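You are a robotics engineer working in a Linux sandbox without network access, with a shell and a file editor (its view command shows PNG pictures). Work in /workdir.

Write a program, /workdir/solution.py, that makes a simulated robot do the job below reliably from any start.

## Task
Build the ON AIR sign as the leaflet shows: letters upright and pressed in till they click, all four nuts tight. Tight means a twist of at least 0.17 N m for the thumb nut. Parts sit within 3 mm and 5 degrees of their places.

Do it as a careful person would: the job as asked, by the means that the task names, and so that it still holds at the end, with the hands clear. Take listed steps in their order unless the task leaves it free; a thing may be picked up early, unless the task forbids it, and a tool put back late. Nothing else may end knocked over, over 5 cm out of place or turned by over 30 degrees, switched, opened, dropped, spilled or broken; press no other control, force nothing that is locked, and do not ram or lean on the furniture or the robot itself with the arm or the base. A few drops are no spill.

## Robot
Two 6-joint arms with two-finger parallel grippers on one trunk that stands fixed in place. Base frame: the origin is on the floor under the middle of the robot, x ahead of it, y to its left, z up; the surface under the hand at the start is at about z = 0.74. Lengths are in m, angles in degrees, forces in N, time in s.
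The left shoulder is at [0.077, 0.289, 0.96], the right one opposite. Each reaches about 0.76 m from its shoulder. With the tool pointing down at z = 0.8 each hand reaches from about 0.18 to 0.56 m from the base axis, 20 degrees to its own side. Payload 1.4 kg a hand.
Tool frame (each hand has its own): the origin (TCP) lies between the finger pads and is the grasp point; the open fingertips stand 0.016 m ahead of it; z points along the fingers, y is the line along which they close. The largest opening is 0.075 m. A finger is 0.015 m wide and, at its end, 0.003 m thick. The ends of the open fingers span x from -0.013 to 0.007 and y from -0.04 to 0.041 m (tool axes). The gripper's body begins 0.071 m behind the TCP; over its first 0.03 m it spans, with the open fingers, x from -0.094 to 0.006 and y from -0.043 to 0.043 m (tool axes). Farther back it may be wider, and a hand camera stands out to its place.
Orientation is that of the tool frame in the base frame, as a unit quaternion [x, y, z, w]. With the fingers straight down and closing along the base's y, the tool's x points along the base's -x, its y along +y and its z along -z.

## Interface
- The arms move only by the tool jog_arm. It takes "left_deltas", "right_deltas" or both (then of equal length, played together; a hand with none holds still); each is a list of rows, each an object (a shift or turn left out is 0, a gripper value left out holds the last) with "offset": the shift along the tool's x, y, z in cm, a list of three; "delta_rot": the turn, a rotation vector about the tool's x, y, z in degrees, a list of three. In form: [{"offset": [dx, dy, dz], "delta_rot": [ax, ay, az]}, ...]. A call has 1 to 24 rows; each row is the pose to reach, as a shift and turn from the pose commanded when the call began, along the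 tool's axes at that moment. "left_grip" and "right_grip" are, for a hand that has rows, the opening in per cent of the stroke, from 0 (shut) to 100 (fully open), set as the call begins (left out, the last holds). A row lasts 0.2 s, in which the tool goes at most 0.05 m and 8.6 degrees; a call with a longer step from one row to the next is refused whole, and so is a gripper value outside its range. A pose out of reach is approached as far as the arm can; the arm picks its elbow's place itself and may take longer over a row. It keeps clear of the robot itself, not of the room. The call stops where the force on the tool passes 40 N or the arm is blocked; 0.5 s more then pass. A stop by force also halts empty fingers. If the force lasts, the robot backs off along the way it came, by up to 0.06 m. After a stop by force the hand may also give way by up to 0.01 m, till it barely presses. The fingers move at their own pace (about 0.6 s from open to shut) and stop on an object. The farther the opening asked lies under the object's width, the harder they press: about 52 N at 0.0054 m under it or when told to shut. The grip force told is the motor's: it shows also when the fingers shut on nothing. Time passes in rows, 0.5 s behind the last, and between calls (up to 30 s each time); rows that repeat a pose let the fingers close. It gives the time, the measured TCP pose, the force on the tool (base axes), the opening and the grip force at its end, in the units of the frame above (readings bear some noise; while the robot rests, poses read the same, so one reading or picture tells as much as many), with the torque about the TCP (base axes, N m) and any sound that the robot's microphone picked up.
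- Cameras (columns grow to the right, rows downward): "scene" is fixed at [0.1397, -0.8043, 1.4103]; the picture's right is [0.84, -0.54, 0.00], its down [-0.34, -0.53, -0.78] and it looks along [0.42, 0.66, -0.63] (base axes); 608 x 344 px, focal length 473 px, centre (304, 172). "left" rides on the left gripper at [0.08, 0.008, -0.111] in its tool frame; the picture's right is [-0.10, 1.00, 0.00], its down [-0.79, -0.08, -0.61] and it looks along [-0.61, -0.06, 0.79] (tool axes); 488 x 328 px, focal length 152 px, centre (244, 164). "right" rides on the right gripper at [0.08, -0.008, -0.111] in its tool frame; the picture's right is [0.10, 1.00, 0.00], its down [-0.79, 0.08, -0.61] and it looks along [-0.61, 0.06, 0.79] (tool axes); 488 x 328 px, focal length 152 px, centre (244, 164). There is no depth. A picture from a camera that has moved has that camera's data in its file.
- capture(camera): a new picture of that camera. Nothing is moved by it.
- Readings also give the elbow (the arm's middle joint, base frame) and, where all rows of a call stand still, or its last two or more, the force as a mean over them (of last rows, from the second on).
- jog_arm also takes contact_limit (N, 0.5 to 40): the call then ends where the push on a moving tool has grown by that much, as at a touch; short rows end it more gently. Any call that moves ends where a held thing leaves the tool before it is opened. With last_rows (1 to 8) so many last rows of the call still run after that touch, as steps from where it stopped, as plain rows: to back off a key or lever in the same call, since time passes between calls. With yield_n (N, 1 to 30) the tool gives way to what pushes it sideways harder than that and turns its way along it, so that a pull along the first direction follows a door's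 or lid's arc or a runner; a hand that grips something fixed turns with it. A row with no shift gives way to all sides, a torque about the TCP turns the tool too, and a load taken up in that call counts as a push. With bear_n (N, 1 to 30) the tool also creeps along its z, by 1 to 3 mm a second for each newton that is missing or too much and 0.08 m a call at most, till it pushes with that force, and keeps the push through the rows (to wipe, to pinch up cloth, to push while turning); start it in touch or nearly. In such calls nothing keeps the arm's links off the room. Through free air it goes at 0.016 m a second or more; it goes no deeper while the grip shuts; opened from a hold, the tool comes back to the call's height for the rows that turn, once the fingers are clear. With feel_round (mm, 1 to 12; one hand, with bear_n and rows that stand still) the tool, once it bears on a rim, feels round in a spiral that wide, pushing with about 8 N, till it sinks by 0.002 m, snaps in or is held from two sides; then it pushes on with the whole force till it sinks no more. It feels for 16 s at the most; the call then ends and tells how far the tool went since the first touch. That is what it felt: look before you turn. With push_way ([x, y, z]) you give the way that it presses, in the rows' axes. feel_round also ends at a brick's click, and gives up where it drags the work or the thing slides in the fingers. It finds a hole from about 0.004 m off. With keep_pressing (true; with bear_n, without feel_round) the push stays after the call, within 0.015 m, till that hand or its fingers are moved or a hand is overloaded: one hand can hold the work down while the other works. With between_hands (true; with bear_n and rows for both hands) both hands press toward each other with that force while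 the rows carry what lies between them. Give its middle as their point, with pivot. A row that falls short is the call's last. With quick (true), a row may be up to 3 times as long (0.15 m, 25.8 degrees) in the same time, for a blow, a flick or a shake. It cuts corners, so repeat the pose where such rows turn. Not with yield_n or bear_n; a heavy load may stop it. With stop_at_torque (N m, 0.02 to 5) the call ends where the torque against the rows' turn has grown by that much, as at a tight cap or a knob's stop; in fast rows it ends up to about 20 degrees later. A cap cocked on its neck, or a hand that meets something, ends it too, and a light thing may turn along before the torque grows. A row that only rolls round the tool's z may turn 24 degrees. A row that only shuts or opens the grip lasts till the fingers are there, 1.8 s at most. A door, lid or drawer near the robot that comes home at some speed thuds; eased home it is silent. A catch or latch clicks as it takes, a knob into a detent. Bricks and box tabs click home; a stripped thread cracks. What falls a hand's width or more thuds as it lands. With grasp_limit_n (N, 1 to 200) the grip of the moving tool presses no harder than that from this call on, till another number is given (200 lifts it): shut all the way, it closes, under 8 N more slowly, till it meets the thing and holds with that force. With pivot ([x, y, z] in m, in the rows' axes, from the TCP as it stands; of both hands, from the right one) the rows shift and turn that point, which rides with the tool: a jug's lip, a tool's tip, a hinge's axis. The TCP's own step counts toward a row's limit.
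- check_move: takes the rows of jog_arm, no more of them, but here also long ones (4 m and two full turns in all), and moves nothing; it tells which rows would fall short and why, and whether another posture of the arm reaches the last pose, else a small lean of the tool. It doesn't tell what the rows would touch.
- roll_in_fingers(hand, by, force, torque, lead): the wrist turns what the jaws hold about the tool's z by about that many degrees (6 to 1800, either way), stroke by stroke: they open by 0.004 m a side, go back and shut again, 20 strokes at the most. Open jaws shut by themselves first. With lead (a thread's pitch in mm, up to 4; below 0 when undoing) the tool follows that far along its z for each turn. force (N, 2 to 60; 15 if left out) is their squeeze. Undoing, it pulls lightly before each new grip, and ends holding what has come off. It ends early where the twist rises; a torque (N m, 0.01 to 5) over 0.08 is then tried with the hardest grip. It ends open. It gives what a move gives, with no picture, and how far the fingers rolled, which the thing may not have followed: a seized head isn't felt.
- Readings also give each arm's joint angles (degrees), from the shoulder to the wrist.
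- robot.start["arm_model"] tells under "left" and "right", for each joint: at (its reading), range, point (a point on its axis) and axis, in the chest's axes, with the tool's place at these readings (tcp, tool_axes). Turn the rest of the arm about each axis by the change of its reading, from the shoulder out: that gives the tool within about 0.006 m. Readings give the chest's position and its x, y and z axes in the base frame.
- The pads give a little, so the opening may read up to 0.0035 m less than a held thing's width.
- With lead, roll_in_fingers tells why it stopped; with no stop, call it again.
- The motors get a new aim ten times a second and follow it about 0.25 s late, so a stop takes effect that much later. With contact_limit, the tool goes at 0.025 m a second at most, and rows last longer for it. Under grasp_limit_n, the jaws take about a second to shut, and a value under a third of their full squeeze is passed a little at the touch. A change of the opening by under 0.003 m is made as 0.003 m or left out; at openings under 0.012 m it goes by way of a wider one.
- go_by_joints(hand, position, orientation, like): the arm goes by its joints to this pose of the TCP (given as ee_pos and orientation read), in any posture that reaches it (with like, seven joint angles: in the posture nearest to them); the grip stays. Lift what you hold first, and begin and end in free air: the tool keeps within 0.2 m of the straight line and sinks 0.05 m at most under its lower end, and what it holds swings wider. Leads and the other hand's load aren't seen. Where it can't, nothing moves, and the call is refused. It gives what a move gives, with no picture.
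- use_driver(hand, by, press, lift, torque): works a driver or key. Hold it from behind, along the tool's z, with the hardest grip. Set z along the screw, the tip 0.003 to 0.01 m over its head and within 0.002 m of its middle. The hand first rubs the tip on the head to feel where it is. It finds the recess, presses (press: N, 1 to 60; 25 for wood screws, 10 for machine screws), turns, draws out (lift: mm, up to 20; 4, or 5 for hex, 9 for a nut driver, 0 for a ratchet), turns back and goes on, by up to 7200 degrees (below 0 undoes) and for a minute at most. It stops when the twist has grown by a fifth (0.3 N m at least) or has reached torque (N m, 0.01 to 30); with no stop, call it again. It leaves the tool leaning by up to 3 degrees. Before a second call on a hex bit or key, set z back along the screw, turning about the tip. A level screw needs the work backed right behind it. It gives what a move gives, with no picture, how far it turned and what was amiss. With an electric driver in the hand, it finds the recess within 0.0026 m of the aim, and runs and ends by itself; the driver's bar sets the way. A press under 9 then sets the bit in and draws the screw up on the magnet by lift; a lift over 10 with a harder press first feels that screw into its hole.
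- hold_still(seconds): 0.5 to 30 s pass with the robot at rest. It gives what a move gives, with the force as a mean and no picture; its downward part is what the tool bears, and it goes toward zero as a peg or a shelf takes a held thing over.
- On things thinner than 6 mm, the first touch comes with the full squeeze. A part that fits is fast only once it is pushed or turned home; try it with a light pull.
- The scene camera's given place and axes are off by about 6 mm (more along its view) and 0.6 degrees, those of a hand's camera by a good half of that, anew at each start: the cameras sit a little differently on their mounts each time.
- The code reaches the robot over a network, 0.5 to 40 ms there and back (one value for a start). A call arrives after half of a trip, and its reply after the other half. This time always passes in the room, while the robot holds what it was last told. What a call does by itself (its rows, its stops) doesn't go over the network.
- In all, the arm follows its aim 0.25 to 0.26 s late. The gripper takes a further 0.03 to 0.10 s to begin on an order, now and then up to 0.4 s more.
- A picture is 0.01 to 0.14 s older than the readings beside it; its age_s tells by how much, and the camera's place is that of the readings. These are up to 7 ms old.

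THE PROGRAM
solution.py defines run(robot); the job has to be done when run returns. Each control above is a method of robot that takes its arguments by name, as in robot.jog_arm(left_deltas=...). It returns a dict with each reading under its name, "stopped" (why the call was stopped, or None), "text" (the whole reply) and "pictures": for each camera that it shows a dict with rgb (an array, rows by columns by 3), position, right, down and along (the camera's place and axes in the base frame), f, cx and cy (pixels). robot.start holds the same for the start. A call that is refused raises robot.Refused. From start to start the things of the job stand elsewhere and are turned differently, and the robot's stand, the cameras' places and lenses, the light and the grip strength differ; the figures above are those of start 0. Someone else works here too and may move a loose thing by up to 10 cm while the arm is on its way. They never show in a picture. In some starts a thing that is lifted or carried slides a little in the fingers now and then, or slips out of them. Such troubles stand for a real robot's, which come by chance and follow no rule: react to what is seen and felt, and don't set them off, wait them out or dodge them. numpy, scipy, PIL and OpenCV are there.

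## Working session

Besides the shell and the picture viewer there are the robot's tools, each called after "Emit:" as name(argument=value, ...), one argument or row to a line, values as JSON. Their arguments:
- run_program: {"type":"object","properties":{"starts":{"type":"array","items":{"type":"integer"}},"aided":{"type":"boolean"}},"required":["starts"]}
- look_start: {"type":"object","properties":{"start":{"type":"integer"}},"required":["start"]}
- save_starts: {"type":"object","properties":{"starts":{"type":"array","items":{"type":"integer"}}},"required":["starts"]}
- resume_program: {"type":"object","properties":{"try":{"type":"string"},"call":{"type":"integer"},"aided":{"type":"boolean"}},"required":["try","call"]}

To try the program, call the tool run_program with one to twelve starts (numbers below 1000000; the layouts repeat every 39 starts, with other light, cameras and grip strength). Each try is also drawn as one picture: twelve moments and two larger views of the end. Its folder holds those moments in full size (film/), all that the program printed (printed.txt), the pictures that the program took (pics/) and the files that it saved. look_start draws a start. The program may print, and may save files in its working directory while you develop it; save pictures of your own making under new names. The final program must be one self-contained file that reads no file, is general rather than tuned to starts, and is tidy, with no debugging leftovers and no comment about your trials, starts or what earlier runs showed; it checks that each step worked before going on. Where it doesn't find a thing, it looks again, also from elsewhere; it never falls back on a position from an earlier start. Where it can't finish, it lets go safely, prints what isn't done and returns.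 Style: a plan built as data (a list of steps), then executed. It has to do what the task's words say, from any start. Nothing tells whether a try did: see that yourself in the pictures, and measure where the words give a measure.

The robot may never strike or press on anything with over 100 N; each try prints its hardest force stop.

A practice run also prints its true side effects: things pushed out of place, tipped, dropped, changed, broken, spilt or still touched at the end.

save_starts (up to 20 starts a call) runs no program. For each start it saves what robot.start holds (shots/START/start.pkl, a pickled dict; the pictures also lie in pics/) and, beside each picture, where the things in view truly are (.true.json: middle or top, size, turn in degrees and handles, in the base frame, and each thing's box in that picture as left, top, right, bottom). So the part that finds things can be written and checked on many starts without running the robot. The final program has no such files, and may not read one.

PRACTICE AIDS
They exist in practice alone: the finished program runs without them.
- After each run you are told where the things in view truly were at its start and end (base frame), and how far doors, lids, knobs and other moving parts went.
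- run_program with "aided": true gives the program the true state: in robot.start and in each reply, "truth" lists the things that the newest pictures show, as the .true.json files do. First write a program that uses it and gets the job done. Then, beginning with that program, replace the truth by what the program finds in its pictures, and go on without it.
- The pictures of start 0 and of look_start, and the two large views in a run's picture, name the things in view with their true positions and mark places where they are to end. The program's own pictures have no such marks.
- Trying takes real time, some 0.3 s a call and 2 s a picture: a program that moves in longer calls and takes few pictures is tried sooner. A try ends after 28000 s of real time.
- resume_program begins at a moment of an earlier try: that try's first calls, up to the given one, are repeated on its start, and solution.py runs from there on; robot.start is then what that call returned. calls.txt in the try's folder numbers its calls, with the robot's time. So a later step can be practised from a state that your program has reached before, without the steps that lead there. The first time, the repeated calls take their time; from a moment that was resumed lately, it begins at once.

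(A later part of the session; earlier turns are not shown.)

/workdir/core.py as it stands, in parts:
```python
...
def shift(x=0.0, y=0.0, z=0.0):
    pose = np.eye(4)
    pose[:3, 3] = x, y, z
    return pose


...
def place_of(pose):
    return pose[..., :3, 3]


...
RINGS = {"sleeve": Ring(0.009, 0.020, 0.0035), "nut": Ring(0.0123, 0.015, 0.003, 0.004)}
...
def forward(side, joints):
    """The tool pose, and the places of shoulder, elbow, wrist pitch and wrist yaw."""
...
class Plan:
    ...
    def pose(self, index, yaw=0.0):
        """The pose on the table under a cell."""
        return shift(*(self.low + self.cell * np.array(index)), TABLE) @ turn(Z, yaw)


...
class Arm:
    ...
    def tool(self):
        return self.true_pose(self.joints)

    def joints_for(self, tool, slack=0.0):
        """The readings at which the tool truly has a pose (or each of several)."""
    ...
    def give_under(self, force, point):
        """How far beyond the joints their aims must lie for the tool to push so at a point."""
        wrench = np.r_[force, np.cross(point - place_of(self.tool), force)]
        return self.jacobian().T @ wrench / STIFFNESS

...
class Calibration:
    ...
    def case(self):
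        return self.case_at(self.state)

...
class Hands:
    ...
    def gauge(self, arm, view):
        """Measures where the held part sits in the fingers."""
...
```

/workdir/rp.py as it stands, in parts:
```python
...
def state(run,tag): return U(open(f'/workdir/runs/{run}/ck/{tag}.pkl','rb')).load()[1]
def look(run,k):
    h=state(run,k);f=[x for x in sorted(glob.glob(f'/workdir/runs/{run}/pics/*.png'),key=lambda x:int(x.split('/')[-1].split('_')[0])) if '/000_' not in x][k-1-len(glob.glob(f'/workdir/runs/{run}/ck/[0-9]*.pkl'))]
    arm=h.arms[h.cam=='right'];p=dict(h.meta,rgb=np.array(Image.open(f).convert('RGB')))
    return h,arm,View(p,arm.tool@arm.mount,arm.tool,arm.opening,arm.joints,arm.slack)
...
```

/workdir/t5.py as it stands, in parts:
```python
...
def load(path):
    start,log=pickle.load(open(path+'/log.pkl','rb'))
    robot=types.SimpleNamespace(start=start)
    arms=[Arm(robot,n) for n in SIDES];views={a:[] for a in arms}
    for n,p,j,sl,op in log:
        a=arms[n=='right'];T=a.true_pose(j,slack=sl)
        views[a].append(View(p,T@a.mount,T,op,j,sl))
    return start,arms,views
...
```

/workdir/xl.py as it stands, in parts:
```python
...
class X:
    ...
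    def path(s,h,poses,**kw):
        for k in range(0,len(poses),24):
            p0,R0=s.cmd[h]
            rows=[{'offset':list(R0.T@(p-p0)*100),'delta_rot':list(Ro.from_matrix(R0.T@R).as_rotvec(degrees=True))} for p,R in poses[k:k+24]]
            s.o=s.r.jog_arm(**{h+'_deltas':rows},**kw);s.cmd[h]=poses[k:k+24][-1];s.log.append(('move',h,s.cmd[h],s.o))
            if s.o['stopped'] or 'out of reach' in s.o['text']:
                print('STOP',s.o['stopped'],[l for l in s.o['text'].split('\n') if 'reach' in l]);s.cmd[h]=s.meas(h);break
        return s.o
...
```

```bash
cd /workdir && cat dev.py xc.py xr.py xs.py build.py rp.py z8.py st.sh sl.sh pic.py sim.py lay.py; ls runs | tail -8; df -h . | tail -1
```

```text
import pickle,time,os,sys,traceback
np.set_printoptions(precision=2,suppress=True,linewidth=220)
LOG=open('log.txt','w');os.makedirs('ck',exist_ok=True)
def say(*a):
    print(*a,file=LOG,flush=True)
class Spy:
    """counts calls, logs replies"""
    def __init__(s,robot): s.r=robot;s.n=0;s.shots=0;s.hands=None;s.start=robot.start;s.Refused=robot.Refused;s.truth=robot.start.get('truth')
    def __getattr__(s,k):
        if k.startswith('__') or k=='r': raise AttributeError(k)
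        f=getattr(s.r,k)
        def g(**kw):
            r=f(**kw);s.n+=1
            if r.get('truth'): s.truth=r['truth']
            t=r['text']
            if k!='capture':
                h=kw.get('hand') or ('left' if 'left_deltas' in kw else 'right')
                o={a:b for a,b in kw.items() if 'deltas' not in a and a not in('hand','push_way')}
                head=' | '.join(l for l in t.split('\n') if not l.startswith(('time_s','left_','right_','chest ','stops so far','left joints allow','right joints allow')))
                say(f'  #{s.n} {r["time_s"]:.1f} {k[:4]} {h[0]} n={len(kw.get(h+"_deltas",[]))}',o or '',1000*np.array(r[h+'_ee_pos']),'F',r.get(h+'_mean force',r[h+'_wrist_force']),'w',r[h+'_gripper_width'],'T',r[h+'_ft_torque'][2],head[:400])
            else:
                s.shots+=1;say(f'  #{s.n} capture {s.shots}')
                if s.hands: s.hands.cam=kw['camera'];s.hands.meta={k:v for k,v in r['pictures'][kw['camera']].items() if k!='rgb'};save(s.hands,s.shots,True)
            return r
        return g
def save(h,tag,quiet=False):
    r=h.robot;h.robot=None
    for a in h.arms: a.robot=None
    class P(pickle.Pickler):
        def persistent_id(s,o): return o.__name__ if isinstance(o,type) and globals().get(o.__name__) is o and o.__module__==Hands.__module__ else None
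    with open(f'ck/{tag}.pkl','wb') as f: P(f).dump((r.n,h))
    if not quiet: say('CHECKPOINT',tag,r.n)
    h.robot=r
    for a in h.arms: a.robot=r
def restore(robot,path):
    import pickle as pk
    class U(pk.Unpickler):
        def persistent_load(s,n): return globals()[n]
    n,h=U(open(path,'rb')).load();robot.n=n;h.robot=robot
    for a in h.arms: a.robot=robot
    robot.hands=h
    return h
def mm(T): 
    s=as_step(T);return np.r_[1000*s[:3],s[3:]]
NAMES=dict(zip('ONAIR',['red','orange','yellow','green','blue']))|{'sleeve':'spacer','nut':'thumb','case':'sign case','cover':'clear cover'}
def true(robot,kind): return [(t['centre'],t['yaw'],t['tilt'],t['foot_top_z']) for t in robot.truth or [] if t['name'].startswith(NAMES[kind])]
def traced(cls,name,show):
    f=getattr(cls,name)
    def g(*a,**k):
        t=time.time();r=f(*a,**k)
        try: say(name.upper(),show(r,*a),'(%.1fs)'%(time.time()-t))
        except Exception as e: say(name,'show failed',repr(e))
        return r
    setattr(cls,name,g)
def _way(r,h,part,*a): return (part.kind,place_of(part.pose)[:2],round(float(r[0]),1))+((r[1].name,r[2].pitch,r[2].width,place_of(r[3])[:2]) if r[1] else ())
traced(Hands,'relay_way',_way)
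def _look(r,h,arm):
    o=[] if r[1] is h.bench.case else ['case',mm(inverse(h.bench.case)@r[1])[[0,1,2,5]]]
    if arm.load:
        T=arm.tool@arm.load.pose;o+=['held',arm.load.kind,1000*place_of(arm.load.pose),'in case',mm(inverse(r[1])@T)[:3],'lean %.1f'%lean_of(T)]
        tr=true(h.robot,arm.load.kind);tc=true(h.robot,'case')
        if tr and tc:
            C=shift(*tc[0][0][:2],TABLE)@turn(Z,yaw_of(r[1]));t=min(tr,key=lambda t:norm(np.array(t[0])-place_of(T)))
            o+=['true',1000*carry(inverse(C),[*t[0][:2],t[3][0]]),t[2]]
    return ' '.join(map(str,o))
traced(Hands,'look',_look)
traced(Hands,'pick',lambda r,h,arm,part,hold:(arm.name,part.kind,hold.pitch,hold.width,mm(hold.pose@arm.load.pose)))
traced(Hands,'touch_down',lambda r,h,arm,tool:'rise %.1f'%(1000*(carry(arm.tool,FINGER_FACE)[:,2].min()+GIVE_PER_NEWTON*arm.force[2]-TABLE)))
traced(Hands,'lower',lambda r,h,arm,seat,lip:mm(inverse(r)@arm.tool@arm.load.pose))
traced(Hands,'drag_way',lambda r,h,part:(part.kind,place_of(part.pose)[:2])+((r[0].name,'tilt %.0f'%(180-lean_of(r[1])),1000*r[2][:2]) if r else ()))
def ctrue(robot):
    c=true(robot,'case');t=true(robot,'cover');st=[(x['centre'],x['yaw'],x['tilt']) for x in robot.truth or [] if x['name']=='cover stand']
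    return ('TRUE cover',t[0] if t else '','case',c[0][:2] if c else '', st)
_sc=see_cover
def see_cover(hands,arm,expected):
    r=_sc(hands,arm,expected);say('COVER',arm.name,mm(r),'holes z',1000*(carry(r,HOLES)[:,2]-COVER_SEAT),*ctrue(hands.robot));return r
_tw=taking_way
def taking_way(hands):
    r=_tw(hands);say('TAKE',r[0].name,mm(r[1]),r[2]);return r
T0=time.time();_co=carry_out
def carry_out(hands,step):
    i=PLAN.index(step);say('=====STEP',i,step.title,'cpu %.0f'%time.process_time(),'real %.0f'%(time.time()-T0),'sim',max(a.reply['time_s'] for a in hands.arms));hands.step=i;save(hands,f's{i}')
    try: return _co(hands,step)
    except Exception: say(traceback.format_exc());raise
_sbi=Setback.__init__
def _sb(self,*a): _sbi(self,*a);say('SETBACK',*a,'<',' '.join(f.name for f in traceback.extract_stack()[-6:-1]))
Setback.__init__=_sb
_rec=Hands.recover
def _recover(h): save(h,f'r{h.robot.n}');_rec(h);say('RECOVERED',[(p.kind,np.round(1000*place_of(p.pose)[:2]).astype(int).tolist(),p.sightings) for p in h.bench.loose])
Hands.recover=_recover
_ts=turn_stroke
def turn_stroke(arm,tools,twists,by_feel):
    n=len(twists);r=_ts(arm,tools,twists,by_feel);say('STROKE',len(tools),r,twists[n:],'miss',1000*arm.miss(tools[r]));return r
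_run=run
_H=Hands.__init__
def _init(h,robot): _H(h,robot);robot.hands=h
Hands.__init__=_init
def run(robot): _run(Spy(robot))
def go_on(robot,path,step=None,fix=None,until=99,recover=False):
    robot=Spy(robot);h=restore(robot,'/workdir/runs/'+path+'.pkl')
    if fix: fix(h)
    if recover: h.recover()
    for s in PLAN[h.step if step is None else step:until]:
        if not carry_out(h,s): print('FAILED',s.title);break
    h.withdraw()
_tn=tighten_nut
def tighten_nut(hands,nut,free_turn):
    a,t=turning_way(hands,nut);say('TURNING',a.name,len(t),'pitch %.0f'%(180-lean_of(t[0])))
    if lean_of(t[0])<178: _tn(hands,nut,free_turn)
import glob,sys
src=''.join(open(f).read() for f in sorted(glob.glob('/workdir/src/*.py')))
open('/workdir/core.py','w').write(src)
if len(sys.argv)>1:
    open('/workdir/solution.py','w').write(src+(''.join('\n\n'+open(f).read() for f in sys.argv[1:]) if sys.argv[1]!='final' else ''))
"""replay: h,arm,view=look(run,k)"""
import pickle,glob,core,dbg,numpy as np,cv2
from core import *
from PIL import Image
class U(pickle.Unpickler):
    def persistent_load(s,n): return getattr(core,n)
def state(run,tag): return U(open(f'/workdir/runs/{run}/ck/{tag}.pkl','rb')).load()[1]
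def look(run,k):
    h=state(run,k);f=[x for x in sorted(glob.glob(f'/workdir/runs/{run}/pics/*.png'),key=lambda x:int(x.split('/')[-1].split('_')[0])) if '/000_' not in x][k-1-len(glob.glob(f'/workdir/runs/{run}/ck/[0-9]*.pkl'))]
    arm=h.arms[h.cam=='right'];p=dict(h.meta,rgb=np.array(Image.open(f).convert('RGB')))
    return h,arm,View(p,arm.tool@arm.mount,arm.tool,arm.opening,arm.joints,arm.slack)
def mm(T):
    s=as_step(T);return np.r_[1000*s[:3],s[3:]]
from rp import *
import sys
np.set_printoptions(precision=2,suppress=True,linewidth=220)
run=sys.argv[1];ims=[]
ov=dbg.spy(core)
for k in map(int,sys.argv[2:]):
    h,arm,v=look(run,k);b=h.bench
    p0=arm.load.pose;fit=h.gauge(arm,v);im=ov(scale=6)
    c=(v.project(carry(v.tool@arm.load.pose,TILE))+.5)*6-.5
    for i,j in ((1,3),(3,7),(7,5),(5,1)): cv2.line(im,tuple(c[i].astype(int)),tuple(c[j].astype(int)),(0,255,255),1)
    ims.append(im[650:1130,1240:1700]);print(k,mm(p0)[:3],mm(arm.load.pose)[:3],fit.seen,fit.agreed)
dbg.sheet(ims,3)
#!/bin/bash
# st.sh N : step summary of the last N runs
for R in $(ls -d runs/* | tail -${1:-1}); do echo "## $R $(stat -c %y $R/solution.py | cut -c12-19) .. $(stat -c %y $R/log.txt | cut -c12-19)"; grep "=====\|SETBACK\|RELAY_WAY\|DRAG_WAY\|TAKE\|TURNING\|Error\|stopped\|thud\|crack" $R/log.txt | grep -v "RELAY_WAY" | sed 's/=====STEP \([0-9]*\) .*cpu [0-9]* real \([0-9]*\) sim \([0-9]*\).*/[\1 \2s]/; s/ jog_.*stopped/ stopped/; s/; the commanded.*//; s/carry_out //g' | tr -s ' ' | cut -c1-170 | tr '\n' ' '; echo; done
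#!/bin/bash
# sl.sh run from to : log between two calls
R=runs/$1; [ -d $R ] || R=$(ls -d runs/$1* | tail -1)
awk -v a=$2 -v b=$3 '/^  #/{n=substr($1,2)+0} n>=a&&n<=b' $R/log.txt | sed "s/{'grasp_limit_n': \([0-9]*\), '[a-z]*_grip': \([0-9]*\)[^}]*}/G\1,\2/; s/ jog_//; s/; the commanded.*//; s/carry_out //g; s/ T [-0-9.]*//; s/([0-9.]*s)//" | tr -s ' ' | awk '/capture/{printf "(pic %s) ",$3;next}{print}' | cut -c1-${4:-200}
"""pic.py run k1 k2 ... -> v/a.png"""
import sys,glob,mont
run=sys.argv[1];fs=[x for x in sorted(glob.glob(f'/workdir/runs/{run}/pics/*.png'),key=lambda x:int(x.split('/')[-1].split('_')[0])) if '/000_' not in x]
fs=fs[-len(glob.glob(f'/workdir/runs/{run}/ck/[0-9]*.pkl')):]
ks=[int(k) for k in sys.argv[2:] if ',' not in k];crop=[tuple(map(int,k.split(','))) for k in sys.argv[2:] if ',' in k]
mont.mont([fs[k-1 if k>0 else k] for k in ks],'/workdir/v/a.png',2 if len(ks)<=4 else 3,(1.3 if len(ks)<=4 else 1) if not crop else 440/(crop[0][2]-crop[0][0]),crop[0] if crop else None)
"""offline Hands from a true layout"""
from core import *
from lay import layout
import types
np.set_printoptions(precision=1,suppress=True,linewidth=220)
NAMES=dict(zip('ONAIR',['red letter tile','orange letter tile','yellow letter tile','green letter tile','blue letter tile']))|{'sleeve':'spacer sleeve','nut':'thumb nut'}
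def P(t): return shift(*t['centre'][:2],TABLE)@turn(Z,t['yaw'])
def hands(s):
    st={}
    for n in SIDES: st|={n+'_orientation':[0,1,0,0],n+'_ee_pos':[.3,.3*SIDES[n],.95],n+'_gripper_width':.075,n+'_wrist_force':[0,0,0],n+'_ft_torque':[0,0,0]}
    h=Hands(types.SimpleNamespace(start=st));b=h.bench;L=layout(s)
    for a in h.arms: a.joints=lookout(a,*LOOKOUTS[0])
    b.case=P(L['sign case'][0]);b.stand=P(L['clear cover'][0])
    b.loose=[Part(k,P(t),1,2) for k,n in NAMES.items() for t in L[n]]
    b.depth=max([p.pose[0,3] for p in b.loose]+[carry(b.stand,COVER)[:,0].max()])
    b.bare=np.mgrid[.2:.7:.02,-.55:.55:.02].reshape(2,-1).T
    return h
def before_cover(h):
    b=h.bench;b.loose=[p for p in b.loose if p.kind=='nut']
    b.fitted=[Part(k,shift(x,0,POCKET_FLOOR)) for k,x in POCKETS.items()]+[Part('sleeve',shift(*xy,CASE_TOP)) for xy in STUDS]
    return h
import json,numpy as np
def layout(s):
    T={}
    for c in ['scene','left','right']:
        for t in json.load(open(f'/workdir/shots/{s}/pics/000_{c}.true.json'))['things']:
            T[(t['name'],tuple(t['centre']))]=t
    by={}
    for (n,c),t in T.items(): by.setdefault(n,[]).append(t)
    return by
if __name__=='__main__':
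  B={'L':np.array([.06,.3]),'R':np.array([.06,-.3])}
  def rr(p): return np.linalg.norm(np.array(p[:2])-B['L']),np.linalg.norm(np.array(p[:2])-B['R'])
  f=lambda p:'%2.0f/%2.0f'%tuple(100*x for x in rr(p))
  m=lambda p:'%2.0f%s'%(100*min(rr(p)),'LR'[int(np.argmin(rr(p)))])
  for s in range(39):
    by=layout(s);c=by['sign case'][0];a=np.radians(c['yaw']);u=np.array([np.cos(a),np.sin(a)]);v=np.array([-u[1],u[0]]);C=np.array(c['centre'][:2])
    print('%2d'%s,'%4.0f'%c['yaw'],'pock',' '.join(f(C+u*x) for x in[-.117,-.067,.017,.067,.117]),'| stud',' '.join(m(C+u*x+v*y) for x in[-.163,.163] for y in[-.038,.038]),'| tile',' '.join(m(by[k+' letter tile'][0]['centre']) for k in['red','orange','yellow','green','blue']),'| slv',' '.join(m(t['centre']) for t in by['spacer sleeve']),'| nut',' '.join(m(t['centre']) for t in by['thumb nut']),'| cov',f(by['clear cover'][0]['centre']))
048_start4
049_start4
050_start4
051_start4
052_start2
052_start21
052_start3
052_start6
/dev/vda        252G  2.3G   79G   3% /
```

```bash
cd /workdir && ./st.sh 4; cat dbg.py; grep -n "LOOK\|PICK\|LOWER\|SETBACK" runs/052_start21/log.txt | cut -c1-220 | head -50
```

```text
## runs/052_start2 01:34:03 .. 01:38:49
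[0 0s] [1 67s] [2 101s] [3 132s]  #153 221.6 stopped in row 3 (left hand): the arm was blocked (hand on something outside) SETBACK the A has not clicked < run run fit_letter SETBACK no A is to be seen < run fit_letter fetch SETBACK no A is to be seen < run fit_letter fetch SETBACK no A is to be seen < run fit_letter fetch SETBACK no A is to be seen < run fit_letter fetch 
## runs/052_start21 01:34:02 .. 01:42:13
[0 0s] [1 67s] [2 103s] SETBACK the N does not go onto its place < fit_letter g lower [3 241s] [4 261s] SETBACK the I does not go onto its place < fit_letter g lower  #464 587.5 stopped in row 3 (right hand): the arm was blocked SETBACK the I has not clicked < run run fit_letter SETBACK no I is to be seen < run fit_letter fetch SETBACK no I is to be seen < run fit_letter fetch SETBACK no I is to be seen < run fit_letter fetch 
## runs/052_start3 01:34:02 .. 01:37:25
[0 0s] [1 66s]  #51 93.2 stopped in row 15 (left hand): the held thing left the tool SETBACK the arm was stopped on its way < fit_letter g lower travel go SETBACK no O is to be seen < run fit_letter fetch SETBACK no O is to be seen < run fit_letter fetch SETBACK no O is to be seen < run fit_letter fetch SETBACK no O is to be seen < run fit_letter fetch 
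## runs/052_start6 01:34:03 .. 01:38:58
[0 0s] [1 67s] SETBACK the O is not where it was < fit_letter fetch g pick find SETBACK the O is not where it was < fit_letter fetch g pick find SETBACK the O is not where it was < fit_letter fetch g pick find SETBACK the O is not where it was < fit_letter fetch g pick find SETBACK the O does not go onto its place < fit_letter g lower 
import numpy as np, cv2, pickle
from PIL import Image
np.set_printoptions(precision=2,suppress=True,linewidth=200)
def overlay(core,view,pose,groups,reach=1.5,scale=4,crop=None,gamma=.7):
    im=cv2.resize((np.clip(view.rgb*.8,0,1)**gamma*255).astype(np.uint8),None,fx=scale,fy=scale,interpolation=cv2.INTER_CUBIC)
    allp=[]
    for m in groups:
        P,n,t,f=core.measure(view,pose,m,reach)
        if not len(P): continue
        u=view.project(core.carry(pose,P));e=t-(u*n).sum(1);allp.append(u)
        for a,b,ee,ff in zip(u,n,e,f):
            c=(0,255,0) if ff and abs(ee)<.8 else (255,0,0) if ff else (255,0,255)
            p=(a+.5)*scale-.5;cv2.circle(im,tuple(np.rint(p).astype(int)),1,c,-1)
    if crop and allp:
        c=(np.vstack(allp).min(0)+np.vstack(allp).max(0))/2*scale;im=cv2.getRectSubPix(im,crop,tuple(np.rint(c)))
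    return im
def sheet(ims,cols,out='/workdir/v/a.png'):
    h=max(i.shape[0] for i in ims);w=max(i.shape[1] for i in ims);W=np.zeros((h*((len(ims)+cols-1)//cols),w*cols,3),np.uint8)
    for k,i in enumerate(ims): W[k//cols*h:k//cols*h+i.shape[0],k%cols*w:k%cols*w+i.shape[1]]=i
    Image.fromarray(W).save(out)
def spy(core):
    f=core.fit_pose;last={}
    def g(view,marks_at,start,cov,reaches=(4,2,1.5)):
        r=f(view,marks_at,start,cov,reaches);last.update(view=view,fit=r,groups=marks_at(r.pose,reaches[-1]));return r
    core.fit_pose=g
    return lambda **k: overlay(core,last['view'],last['fit'].pose,last['groups'],**k)
def campose(core,p): return core.frame(np.array([p['right'],p['down'],p['along']]).T,p['position'])
48:LOOK case [ 0.82 -0.43 -0.25  0.28] (0.4s)
60:LOOK held O [-1.42 -0.27 22.64] in case [-382.97 -104.63    0.36] lean 0.4 true [-383.81 -105.08    0.  ] 0 (0.3s)
61:PICK ('left', 'O', 0, 0.052, array([ 1.42, -0.27,  1.86,  0.02, -0.53,  0.03])) (12.5s)
64:LOOK case [-0.53  0.51 -0.47  0.04] held O [-1.65 -0.26 22.6 ] in case [-112.29   -0.88   44.25] lean 1.2 true [-114.     -0.17   44.  ] 0 (0.5s)
69:LOOK case [ 0.53  0.12  0.92 -0.08] held O [-1.73 -0.27 22.58] in case [-119.24   -3.37   34.74] lean 0.7 true [-120.01   -2.42   33.  ] 2 (0.4s)
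74:LOOK case [ 0.23 -0.41  0.04 -0.11] held O [-1.79 -0.29 22.56] in case [-116.2     1.04   42.77] lean 0.2 true [-116.99    1.52   41.  ] 2 (0.4s)
79:LOOK case [ 0.14 -0.    0.22 -0.06] held O [-1.85 -0.31 22.54] in case [-117.22   -0.63   41.03] lean 0.4 true [-118.     -0.37   39.  ] 2 (0.4s)
84:LOOK case [ 0.09 -0.24  0.21 -0.07] held O [-1.88 -0.3  22.53] in case [-116.69   -1.87   38.46] lean 0.5 true [-118.01   -1.41   37.  ] 2 (0.4s)
88:LOWER [-0.6   0.42  1.77 -0.25  0.22  0.12] (15.8s)
103:LOOK case [-1.19 -0.54  0.64 -0.14] (0.3s)
128:LOOK case [-0.79  0.17 -0.26 -0.03] held N [ 8.19 -0.   27.1 ] in case [-301.38  117.56    1.24] lean 0.2 true [-304.32  113.83    0.  ] 0 (0.4s)
129:PICK ('left', 'N', 33, 0.052, array([ 1.9 , -0.  , -2.17,  0.  ,  0.26,  0.  ])) (15.5s)
133:LOOK case [ 0.08  0.45 -0.02  0.15] held N [12.18  0.   24.6 ] in case [-71.37   1.24  42.59] lean 0.5 true [-69.99   1.67  41.  ] 1 (0.4s)
138:LOOK case [ 0.65  0.14  0.76 -0.09] held N [12.47  0.   24.42] in case [-65.81  -1.6   35.51] lean 0.3 true [-64.01  -1.57  34.  ] 1 (0.4s)
144:LOOK case [ 1.15  0.06  0.69 -0.05] held N [12.65  0.   24.32] in case [-63.04  -2.69  37.48] lean 1.1 true [-61.02  -2.47  35.  ] 1 (0.4s)
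149:LOOK case [ 0.42 -0.4   0.4  -0.15] held N [12.85  0.   24.19] in case [-63.92  -2.79  33.14] lean 0.8 true [-62.02  -2.56  31.  ] 1 (0.4s)
154:LOOK case [-0.26  0.41  0.9   0.06] held N [12.84  0.   24.2 ] in case [-65.12  -5.08  32.48] lean 1.1 true [-63.05  -4.27  31.  ] 1 (0.5s)
159:LOOK case [-0.76  0.47  0.07  0.03] held N [12.8   0.   24.22] in case [-64.2   -3.81  35.47] lean 1.1 true [-62.04  -3.3   33.  ] 1 (0.4s)
165:LOOK case [ 1.36 -0.45  0.29 -0.17] held N [13.3  -0.   23.92] in case [-66.34  -2.86  35.26] lean 1.0 true [-63.02  -2.5   33.  ] 2 (0.4s)
170:LOOK case [ 0.43 -0.12 -0.03 -0.11] held N [13.25 -0.   23.95] in case [-63.77   0.34  39.62] lean 0.1 true [-61.     0.58  37.  ] 2 (0.4s)
176:LOOK case [-0.81  0.69  0.2   0.06] held N [13.26 -0.   23.94] in case [-64.54  -3.43  36.78] lean 0.9 true [-62.05  -3.22  35.  ] 2 (0.4s)
182:LOOK case [ 0.12 -0.05  0.22 -0.07] held N [13.17  0.   24.  ] in case [-66.23  -4.69  35.83] lean 0.8 true [-64.05  -4.33  34.  ] 2 (0.4s)
187:LOOK case [-1.24  0.78  0.37  0.18] held N [13.21 -0.   23.97] in case [-64.05   0.06  37.07] lean 0.4 true [-60.99   0.89  35.  ] 2 (0.4s)
193:LOOK case [ 0.25 -0.29  0.49 -0.06] held N [13.12  0.   24.03] in case [-65.44  -2.25  33.15] lean 1.1 true [-63.03  -2.34  31.  ] 2 (0.4s)
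199:LOOK case [-0.27  0.31  0.24 -0.07] held N [12.43  0.   24.44] in case [-64.71  -5.42  34.48] lean 1.3 true [-63.05  -4.33  34.  ] 1 (0.4s)
205:LOOK case [-0.92  0.52  0.26  0.13] held N [12.75  0.   24.25] in case [-63.31   0.45  35.69] lean 0.3 true [-60.99   0.88  34.  ] 1 (0.5s)
211:LOOK case [-0.23  0.07  0.19  0.04] held N [12.64  0.   24.32] in case [-66.79  -3.49  38.01] lean 0.6 true [-65.05  -3.17  36.  ] 1 (0.4s)
216:LOOK case [-0.33 -0.06 -0.05  0.02] held N [12.73  0.   24.26] in case [-64.45  -2.85  37.31] lean 0.9 true [-62.03  -2.23  35.  ] 1 (0.4s)
221:LOOK case [ 0.79 -0.49 -0.15 -0.06] held N [12.72  0.   24.27] in case [-62.94  -1.82  36.68] lean 0.7 true [-61.02  -1.35  35.  ] 1 (0.4s)
227:LOOK case [ 0.29 -0.23  0.13 -0.06] held N [13.02 -0.   24.09] in case [-64.06  -3.43  30.76] lean 1.0 true [-62.04  -3.33  29.  ] 2 (0.4s)
233:LOOK case [0.06 0.09 0.16 0.08] held N [13.11 -0.   24.03] in case [-67.01  -2.93  33.87] lean 0.5 true [-64.03  -2.15  32.  ] 2 (0.4s)
237:SETBACK the N does not go onto its place < carry_out carry_out fit_letter g lower
241:LOOK case [-3.84 -1.6   0.54  0.08] held N [12.91  0.   24.15] in case [-118.17 -104.4    16.95] lean 0.4 true [-119.45 -104.36   17.  ] 2 (0.9s)
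251:LOOK case [-1.2   1.28 -0.29  0.17] (0.4s)
254:LOOK case [ 0.49 -0.03  0.25 -0.21] (0.5s)
257:LOOK case [0.79 0.39 0.15 0.16] (0.5s)
260:LOOK case [-0.65  0.13 -0.7   0.15] (0.6s)
263:LOOK case [ 0.74 -0.41  0.17 -0.09] (0.5s)
266:LOOK case [-0.65  0.18 -0.23  0.09] (0.5s)
270:LOOK case [-0.36  0.24  0.17  0.12] (0.5s)
273:LOOK  (0.3s)
276:LOOK case [ 0.26  1.66 -0.14 -0.59] (0.4s)
279:LOOK case [ 1.06  0.41 -0.41 -0.05] (0.4s)
282:LOOK case [-0.32 -0.06  0.28  0.08] (0.4s)
285:LOOK case [ 0.26  0.22 -0.05  0.03] (0.4s)
290:LOOK case [-0.45 -0.52 -0.4  -0.1 ] (0.4s)
302:LOOK case [-1.59 -0.57 -0.47  0.  ] held N [-0.63  0.01 23.66] in case [-115.88 -106.92    0.18] lean 0.4 true [-118.16 -106.73    0.  ] 0 (0.8s)
303:PICK ('left', 'N', 5, 0.052, array([ 1.73,  0.01,  1.44,  0.06, -0.59, -0.08])) (11.1s)
306:LOOK case [ 0.02 -0.62 -0.74 -0.05] held N [-0.83 -0.05 23.66] in case [-65.04   4.92  41.24] lean 1.1 true [-66.96   4.6   40.  ] 0 (0.4s)
310:LOWER [ 0.97  0.35  0.03  0.33 -0.18 -0.09] (5.4s)
```

```bash
cd /workdir && ./sl.sh 052_start2 132 156 260; echo; grep -B6 "snap" runs/052_start2/log.txt runs/052_start21/log.txt | sed 's/.*log.txt//' | tr -s ' ' | cut -c1-150; ./sl.sh 052_start3 40 52 260
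```

```text
(pic 34) LOOK case [ 0.17 -0.13 1.21 -0.1 ] held A [-3.29 -0.27 22.52] in case [ 7.59 1.36 36.96] lean 1.0 true [ 8.03 -0.77 36. ] 1 
 #133 201.5 l n=3 [ 344.4 -127.4 800.8] F [0.8, 0.1, -0.3] w 0.041 
 #134 202.6 l n=3 [ 345. -127.4 794.6] F [-0.2, 1.3, 0.0] w 0.041 
 #135 203.8 l n=3 [ 345.1 -124.9 806. ] F [-0.8, 0.3, -1.1] w 0.041 
(pic 35) LOOK case [ 0.23 -0.59 0.8 -0.11] held A [-3.41 -0.24 22.53] in case [11.45 0.55 40.3 ] lean 0.3 true [12.06 -1.64 40. ] 0 
 #137 205.0 l n=3 [ 344.1 -125.8 797.8] F [-0.4, -0.5, 0.3] w 0.041 
 #138 206.2 l n=3 [ 343.9 -124.1 789.8] F [-0.8, 0.0, -0.5] w 0.041 
 #139 207.3 l n=3 [ 345. -126.4 804.9] F [0.0, -0.1, -1.2] w 0.041 
(pic 36) LOOK case [ 0.7 -0.61 1.19 -0.22] held A [-3.37 -0.2 22.53] in case [12.04 1.01 38.59] lean 0.4 true [12.03 -0.61 38. ] 0 
 #141 208.6 l n=3 [ 343.3 -126.6 798.5] F [2.3, -2.3, -0.2] w 0.041 
 #142 209.8 l n=3 [ 345.6 -129.2 796.2] F [-0.5, 0.2, -0.7] w 0.041 
 #143 210.9 l n=3 [ 343.8 -124.1 805.5] F [0.8, -1.0, -0.1] w 0.041 
(pic 37) LOOK case [-0.09 0.26 0.2 -0.08] held A [-3.36 -0.19 22.53] in case [10.6 -1.2 40.22] lean 0.5 true [11.08 -2.67 40. ] 0 
 #145 212.2 l n=3 [ 343.6 -124.9 796.9] F [-0.3, 1.1, 0.2] w 0.041 
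 #146 213.3 l n=3 [ 345.1 -126. 790.7] F [-0.2, -0.5, -1.2] w 0.041 
 #147 214.7 l n=4 [ 345.8 -126. 782.7] F [1.85, -0.91, 2.32] w 0.041 
LOWER [ 0.67 0.09 -0.75 0.22 -0.1 0.24] 
 #148 215.8 l n=3 [ 345.2 -125.3 780.7] F [1.55, -2.4, 9.13] w 0.041 
 #149 217.0 l n=3 [ 344.4 -125. 779.4] F [-0.01, -0.38, 12.39] w 0.041 
 #150 218.1 l n=3 [ 344.3 -124.5 778. ] F [0.46, -0.55, 16.99] w 0.041 
 #151 219.2 l n=3 [ 343.2 -123.9 775.8] F [1.48, -1.76, 22.04] w 0.041 
 #152 220.4 l n=3 [ 341.5 -123.5 774.2] F [1.22, -2.12, 26.34] w 0.041 
 #153 221.6 l n=3 [ 344.3 -125.9 781.9] F [1.24, -2.03, 29.52] w 0.041 stopped in row 3 (left hand): the arm was blocked (hand on something outside)
 #154 222.7 l n=2 [ 345.7 -126.3 782.4] F [1.6, -1.8, 5.0] w 0.041 
 #155 224.5 l n=1 G200,62 [ 345.6 -126. 783.7] F [-0.04, 0.41, -0.02] w 0.0472 
 #156 226.1 l n=5 [ 344. -120.1 800.5] F [-2.3, 1.8, -1.1] w 0.0472 
SETBACK the A has not clicked < run run fit_letter
CHECKPOINT r156 156

- #63 108.6 jog_ l n=3 [353. 4. 789.3] F [-0.4, -0.1, 1.5] w 0.0511 T 0.0 
- #64 110.0 jog_ l n=4 [353.2 4.8 781.2] F [-0.63, 0.52, 3.68] w 0.0511 T 0.0 
-LOWER [ 0.05 -0.61 1.32 0.11 0.23 0.12] (14.4s)
- #65 111.1 jog_ l n=3 [351.8 3.5 779.6] F [0.34, 0.08, 8.45] w 0.0511 T 0.02 
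- #66 112.2 jog_ l n=3 [351.6 3.6 778.4] F [0.05, -0.14, 14.03] w 0.0511 T -0.01 
- #67 113.4 jog_ l n=3 [351.4 3.7 777.3] F [-0.91, 0.81, 16.9] w 0.0511 T 0.03 
: #68 115.0 jog_ l n=3 [350.9 3.8 775.1] F [-0.56, 0.59, 21.45] w 0.0511 T -0.01 heard: snap
--
- #104 160.2 jog_ l n=3 [350.4 -50.9 789.1] F [0.3, 0.1, -0.3] w 0.0511 T 0.02 
- #105 161.6 jog_ l n=4 [349.8 -52.4 782.4] F [0.65, -1.1, 2.95] w 0.0511 T -0.01 
-LOWER [ 0.65 0.24 0.18 0.23 -0.16 -0.2 ] (16.1s)
- #106 162.7 jog_ l n=3 [349.2 -52.7 780.6] F [0.02, -0.16, 9.34] w 0.0511 T 0.0 
- #107 163.8 jog_ l n=3 [349.4 -52.3 779.5] F [-0.11, -0.33, 13.68] w 0.0511 T 0.0 
- #108 165.0 jog_ l n=3 [348.9 -52.5 778.3] F [0.34, -1.12, 19.0] w 0.0511 T -0.01 
: #109 166.1 jog_ l n=3 [348.4 -53. 776.3] F [0.27, -1.23, 23.34] w 0.0511 T -0.04 heard: snap
--
-LOWER [-0.6 0.42 1.77 -0.25 0.22 0.12] (15.8s)
- #75 115.9 jog_ l n=3 [522.1 171.8 781. ] F [-1.43, 0.14, 7.03] w 0.051 T 0.01 
- #76 117.1 jog_ l n=3 [521.9 171.4 779.5] F [-1.61, 0.16, 11.32] w 0.051 T -0.03 
- #77 118.2 jog_ l n=3 [521.6 170.4 776.3] F [-2.51, 1.3, 16.44] w 0.051 T -0.06 
- #78 119.3 jog_ l n=3 [521. 169.8 774.7] F [0.72, -0.2, 21.17] w 0.051 T 0.0 
- #79 120.4 jog_ l n=3 [520.3 170.4 773.5] F [-1.7, 0.91, 25.28] w 0.051 T 0.01 
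: #80 121.6 jog_ l n=3 [518.3 171.7 768.9] F [1.15, -0.5, 29.67] w 0.0512 T 0.06 heard: snap
--
- #246 327.9 jog_ l n=3 [520.2 121.2 793.4] F [-0.9, -0.3, 0.2] w 0.051 T -0.01 
- #247 329.0 jog_ l n=3 [522.3 120.1 791. ] F [2.4, -1.0, 0.4] w 0.051 T 0.0 
- #248 330.5 jog_ l n=5 [522.1 119.6 780.5] F [0.25, 0.01, 4.56] w 0.051 T 0.02 
-LOWER [ 0.97 0.35 0.03 0.33 -0.18 -0.09] (5.4s)
- #249 331.6 jog_ l n=3 [521.7 120.4 779.1] F [0.64, -0.28, 9.18] w 0.051 T 0.0 
- #250 332.8 jog_ l n=3 [521. 119.5 777.9] F [0.65, -0.2, 13.61] w 0.051 T 0.0 
: #251 333.9 jog_ l n=3 [521. 120.4 776.3] F [2.25, -0.74, 18.46] w 0.051 T 0.07 heard: snap
--
- #271 359.7 jog_ l n=3 [522.2 41.2 802.1] F [1.9, -1.1, -0.3] w 0.041 T 0.01 
- #272 360.8 jog_ l n=3 [521.4 41.3 793.8] F [0.2, 0.6, 0.3] w 0.041 T 0.05 
- #273 362.1 jog_ l n=4 [521.2 40.7 784.7] F [-0.36, 0.35, 0.81] w 0.041 T -0.01 
-LOWER [ 0.49 0.4 -0.97 0.18 -0.33 0.2 ] (7.1s)
- #274 363.3 jog_ l n=3 [520.9 41.1 782.7] F [-0.39, 0.86, 7.45] w 0.041 T -0.06 
- #275 364.4 jog_ l n=3 [520.3 41.8 781.7] F [-0.53, 0.52, 13.22] w 0.041 T -0.03 
: #276 365.5 jog_ l n=3 [520. 41.8 779.5] F [-0.46, 0.87, 17.33] w 0.041 T 0.02 heard: snap
 #40 61.0 r n=13 [ 276.5 -423.4 929.4] F [1.0, -0.8, -0.1] w 0.075 
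=====STEP 1 press in the letter O cpu 20 real 66 sim 61.0
CHECKPOINT s1 40
 #41 77.2 l n=1 G200,93 [270.4 420.3 929.1] F [0.44, -0.15, -0.05] w 0.07 
 #42 79.8 l n=10 [345.3 222.7 798.6] F [-0.17, -0.07, 0.69] w 0.07 
(pic 19) LOOK 
 #44 82.4 l n=7 [348.8 223.6 763.6] F [1.1, -0.3, 0.1] w 0.07 
 #45 83.9 l n=5 [350. 224.4 755.2] F [-1.74, -1.05, 5.85] w 0.0698 
TOUCH_DOWN rise 1.2 
 #46 85.2 l n=4 [351.6 224.7 778.2] F [-0.5, -0.4, -1.2] w 0.07 
 #47 86.4 l n=3 [349.1 225.6 766.1] F [0.2, -0.3, 1.4] w 0.07 
 #48 87.5 l n=3 [351.5 223.7 763.8] F [-1.8, 1.1, 0.1] w 0.07 
 #49 88.8 l n=1 G35,0 [353.4 223. 763.9] F [-0.68, 0.21, 0.61] w 0.0512 
(pic 20) LOOK held O [ 1.87 -0.2 25.24] in case [-249.5 -74.61 0.98] lean 0.7 true [-249.23 -76.99 0. ] 0 
PICK ('left', 'O', 0, 0.052, array([-1.87, -0.2 , -0.74, -0.05, -0.63, 0.09])) 
 #51 93.2 l n=15 [425. 90.5 803.4] F [-2.4, 1.9, -0.2] w 0.0159 stopped in row 15 (left hand): the held thing left the tool
SETBACK the arm was stopped on its way < fit_letter g lower travel go
CHECKPOINT r51 51
 #52 97.0 l n=16 [269.8 419.9 929.4] F [1.27, 0.77, 0.53] w 0.0 
```

```bash
cd /workdir && ./sl.sh 052_start21 450 468 230; grep -rh "blocked" runs/*/log.txt | tr -s ' ' | cut -c1-260 | head; cat > /tmp/b1.py <<'E'
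import sys;sys.path.insert(0,'/workdir')
from rp import *
np.set_printoptions(precision=1,suppress=True,linewidth=220)
for run,tag,k,x in (('052_start2','r156',0,.012),('052_start21','s2',0,-.116)):
    h=state(run,tag);a=h.arms[k]
    a.joints=a.joints_for(shift(z=-.02)@a.tool)
    for F in (25,30,35):
        g=a.give_under(np.array([0,0,-F]),place_of(a.tool));print(run,F,g,1000*(place_of(forward(a.side,a.joints+g)[0]-forward(a.side,a.joints)[0])))
E
python3 /tmp/b1.py; ls runs/052_start2 runs/052_start2/film; grep -n "^15[0-4]\| 15[0-4] " runs/052_start2/calls.txt | cut -c1-300
```

```text
 #450 572.3 r n=3 [524.4 3. 808.8] F [-0.2, 1.2, -1.3] w 0.051 
(pic 109) LOOK case [-0.94 0.33 0.71 -0.06] held I [ 5.12 0. 24.7 ] in case [58.66 -1.68 38.81] lean 0.4 true [62.97 -2.69 38. ] 0 
 #452 573.6 r n=3 [521.8 -0.4 799.7] F [2.2, 1.8, -0.4] w 0.051 
 #453 574.7 r n=3 [526.2 -4.1 797. ] F [-1.7, -0.5, 0.4] w 0.051 
 #454 576.0 r n=4 [528.2 -2.1 790.6] F [-2.4, -1.2, 1.22] w 0.051 
 #455 577.1 r n=3 [524. -5. 806.] F [1.0, 0.4, -0.2] w 0.051 
(pic 110) LOOK case [-1.72 1.99 0.18 -0.28] held I [ 5.17 0. 24.68] in case [68.56 -3.67 36.14] lean 0.7 true [68.96 -3.77 35. ] 1 
 #457 578.9 r n=3 [531.6 1.8 807.7] F [-4.8, -3.4, 0.4] w 0.051 
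 #458 580.3 r n=4 [528. -0.6 793.4] F [-4.9, -2.1, 0.5] w 0.051 
 #459 581.6 r n=4 [530.9 1.2 790.3] F [-0.08, -0.28, 0.66] w 0.051 
LOWER [ 1.34 -4. 1.94 -0.61 -0.43 0.01] 
 #460 582.9 r n=4 [531.2 -1. 787.9] F [-0.03, 0.22, 9.05] w 0.051 
 #461 584.0 r n=3 [530.2 -1.2 786.2] F [-0.11, -0.12, 13.54] w 0.051 
 #462 585.2 r n=3 [529. -2.3 784. ] F [0.43, 0.86, 18.95] w 0.051 
 #463 586.3 r n=3 [527.2 -2.9 781.2] F [0.01, 0.94, 22.31] w 0.051 
 #464 587.5 r n=3 [531.8 1.4 789.8] F [-0.07, 0.74, 25.72] w 0.051 stopped in row 3 (right hand): the arm was blocked
 #465 588.4 r n=2 [531.5 1.3 790. ] F [-3.5, -1.5, 0.2] w 0.051 
 #466 589.4 r n=1 G200,76 [530.5 1. 790. ] F [-1.03, -0.76, 0.68] w 0.057 
 #467 590.9 r n=5 [528.3 -1.6 817. ] F [-0.8, -0.2, 0.0] w 0.057 
SETBACK the I has not clicked < run run fit_letter
CHECKPOINT r467 467
 #468 595.0 r n=18 [ 264.5 -430.5 926.3] F [1.02, -0.59, 0.56] w 0.057 
 #153 221.6 jog_ l n=3 [ 344.3 -125.9 781.9] F [1.24, -2.03, 29.52] w 0.041 T -0.01 stopped in row 3 (left hand): the arm was blocked (hand on something outside); the commanded pose is now the measured one
 #464 587.5 jog_ r n=3 [531.8 1.4 789.8] F [-0.07, 0.74, 25.72] w 0.051 T -0.02 stopped in row 3 (right hand): the arm was blocked; the commanded pose is now the measured one
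052_start2 25 [ 0.   8.7  4.3 -1.   3.6 -0.2] [-23.4  49.2 -88. ]
052_start2 30 [ 0.  10.5  5.2 -1.2  4.3 -0.2] [ -29.3   60.6 -103.9]
052_start2 35 [ 0.  12.2  6.1 -1.4  5.  -0.3] [ -35.5   72.5 -119.3]
052_start21 25 [ 0.   8.3  4.  -3.6 -6.5 -0.1] [-41.4  -4.6 -85. ]
052_start21 30 [ 0.   9.9  4.8 -4.3 -7.8 -0.1] [ -51.4   -4.9 -100.8]
052_start21 35 [ 0.  11.6  5.6 -5.  -9.1 -0.1] [ -62.    -5.1 -116.2]
runs/052_start2:
calls.txt
ck
film
film.png
log.txt
pics
printed.txt
solution.py

runs/052_start2/film:
00_0s.png
01_19s.png
02_45s.png
03_78s.png
04_101s.png
05_124s.png
06_154s.png
07_185s.png
08_231s.png
09_278s.png
10_347s.png
11_405s.png
150:150 218.1 s jog_arm
151:151 219.2 s jog_arm
152:152 220.4 s jog_arm
153:153 221.6 s jog_arm
154:154 222.7 s jog_arm
```

```bash
cd /workdir && python3 pic.py 052_start2 37 41 42 43 && ls runs/052_start2/pics | head -5; ls runs/052_start2/pics | wc -l; cat runs/052_start2/printed.txt | tail -5
```

```text
000_left.json
000_left.png
000_right.json
000_right.png
000_scene.json
176
Setback (press in the letter A): no A is to be seen
Setback (press in the letter A): no A is to be seen
Setback (press in the letter A): no A is to be seen
Setback (press in the letter A): no A is to be seen
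Not done: press in the letter A; press in the letter I; press in the letter R; put a sleeve on stud 1; put a sleeve on stud 2; put a sleeve on stud 3; put a sleeve on stud 4; lay the cover over the studs; tighten a nut on stud 1; tighten a nut on stud 2; tighten a nut on stud 3; tighten a nut on stud 4
```

View /workdir/v/a.png

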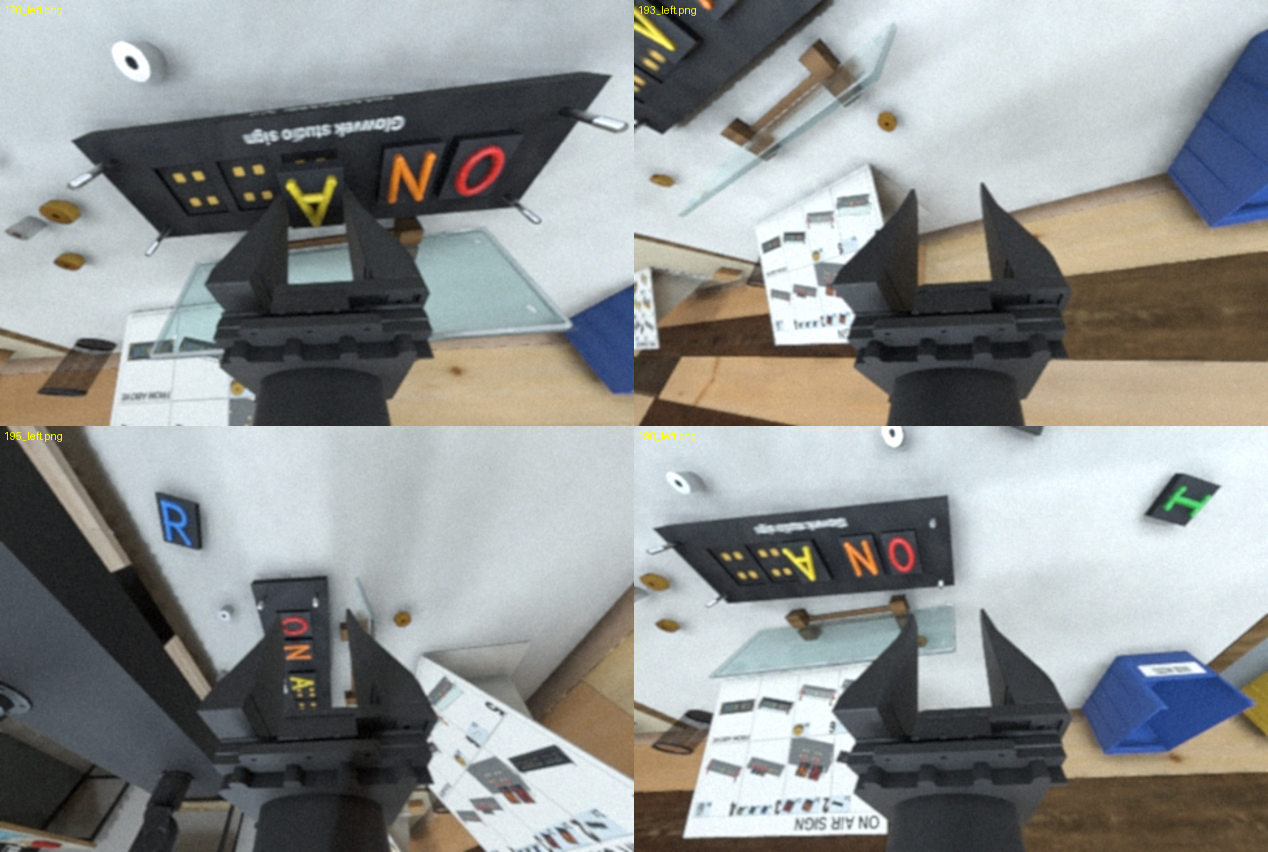

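```bash
cd /workdir && cat > z9.py <<'E'
"""held-tile gauge against logged truth: z9.py run..."""
from rp import *
import sys,re,os
np.set_printoptions(precision=1,suppress=True,linewidth=220)
def nums(s): return np.array(list(map(float,s.split())))
def holds(run):
    out=[];k=0;cur=None
    for l in open(f'/workdir/runs/{run}/log.txt'):
        m=re.search(r'capture (\d+)',l)
        if m: k=int(m[1])
        m=re.match(r'LOOK.*held (\w+) \[(.*?)\] in case \[(.*?)\].*true \[(.*?)\]',l)
        if m:
            if cur is None or cur['kind']!=m[1]: cur=dict(kind=m[1],rows=[]);out.append(cur)
            cur['rows'].append((k,nums(m[2]),nums(m[3])-nums(m[4]),nums(m[3])))
        if l.startswith('PICK') and cur:
            last=cur['rows'].pop();cur=dict(kind=cur['kind'],rows=[last],pitch=l.split(',')[2]);out.append(cur)
    return [o for o in out if 'pitch' in o and len(o['rows'])>1]
def data(run):
    for o in holds(run):
        T=[];V=[]
        for k,p,e,c in o['rows'][:8]:
            h,arm,v=look(run,k);V.append((h,arm,v))
            if abs(c[1])<60 and abs(c[0])<190: T.append(p-v.tool[:3,:3].T@h.bench.case[:3,:3]@(e-[0,0,.5]))
        if T: yield o,np.mean(T,0),V
if __name__=='__main__':
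  for run in sys.argv[1:]:
    for o,t,V in data(run):
        if o['kind'] in RINGS: continue
        first=V[0][1].load;R=first.pose[:3,:3].copy();p0=first.pose.copy()
        E=[]
        for h,arm,v in V:
            arm.load.pose=p0.copy();f=h.gauge(arm,v);E.append(R.T@(1000*place_of(arm.load.pose)-t))
        print(run[4:],o['kind'],o['pitch'],'prior',R.T@(1000*place_of(p0)-t),'old',R.T@(o['rows'][min(7,len(o['rows'])-1)][1]-t),'new',np.mean(E,0),'+-',np.std(E,0),f.agreed,f.seen)
E
python3 z9.py 052_start2 052_start21 052_start6
```

```text
start2 O  0 prior [1.1 0.8 3.3] old [0.1 0.3 3.3] new [-0.1  0.6  3.3] +- [0.1 0.2 0. ] [27] [29]
start2 N  -5 prior [-0.9  1.   2.1] old [-0.4  0.4  2.1] new [-0.3  0.9  2.1] +- [0.2 0.  0. ] [17] [18]
start2 A  5 prior [-0.6  1.2  0.1] old [-0.4  1.8  0.1] new [-0.5  1.6  0.1] +- [0.  0.1 0. ] [8] [8]
start21 O  0 prior [ 1.2 -0.3  0.9] old [ 1.1 -0.6  1. ] new [ 0.8 -0.5  0.9] +- [0. 0. 0.] [26] [27]
start21 N  33 prior [ 0.8 -0.4  1.5] old [-2.8 -0.4  1.4] new [ 1.  -0.4  1.5] +- [2.3 0.  0. ] [7] [18]
start21 N  5 prior [1.8 0.4 0.7] old [1.9 0.3 0.7] new [1.7 0.3 0.7] +- [0. 0. 0.] [15] [18]
start21 A  17 prior [0.1 2.4 0.8] old [0.2 1.6 0.8] new [0.2 1.9 0.8] +- [0. 0. 0.] [10] [10]
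start21 I  33 prior [1.3 0.4 0.8] old [7.4 0.2 1. ] new [6.5 0.4 0.9] +- [0.3 0.  0. ] [9] [10]
start21 I  25 prior [-1.  -0.6  0.7] old [ 1.5 -0.6  0.7] new [ 1.3 -0.6  0.7] +- [0.1 0.  0. ] [7] [8]
start6 O  47 prior [-0.2 -1.9  4.2] old [ 1.8 -2.4  4.4] new [ 0.6 -2.   4.3] +- [0.7 0.  0. ] [5] [31]
```

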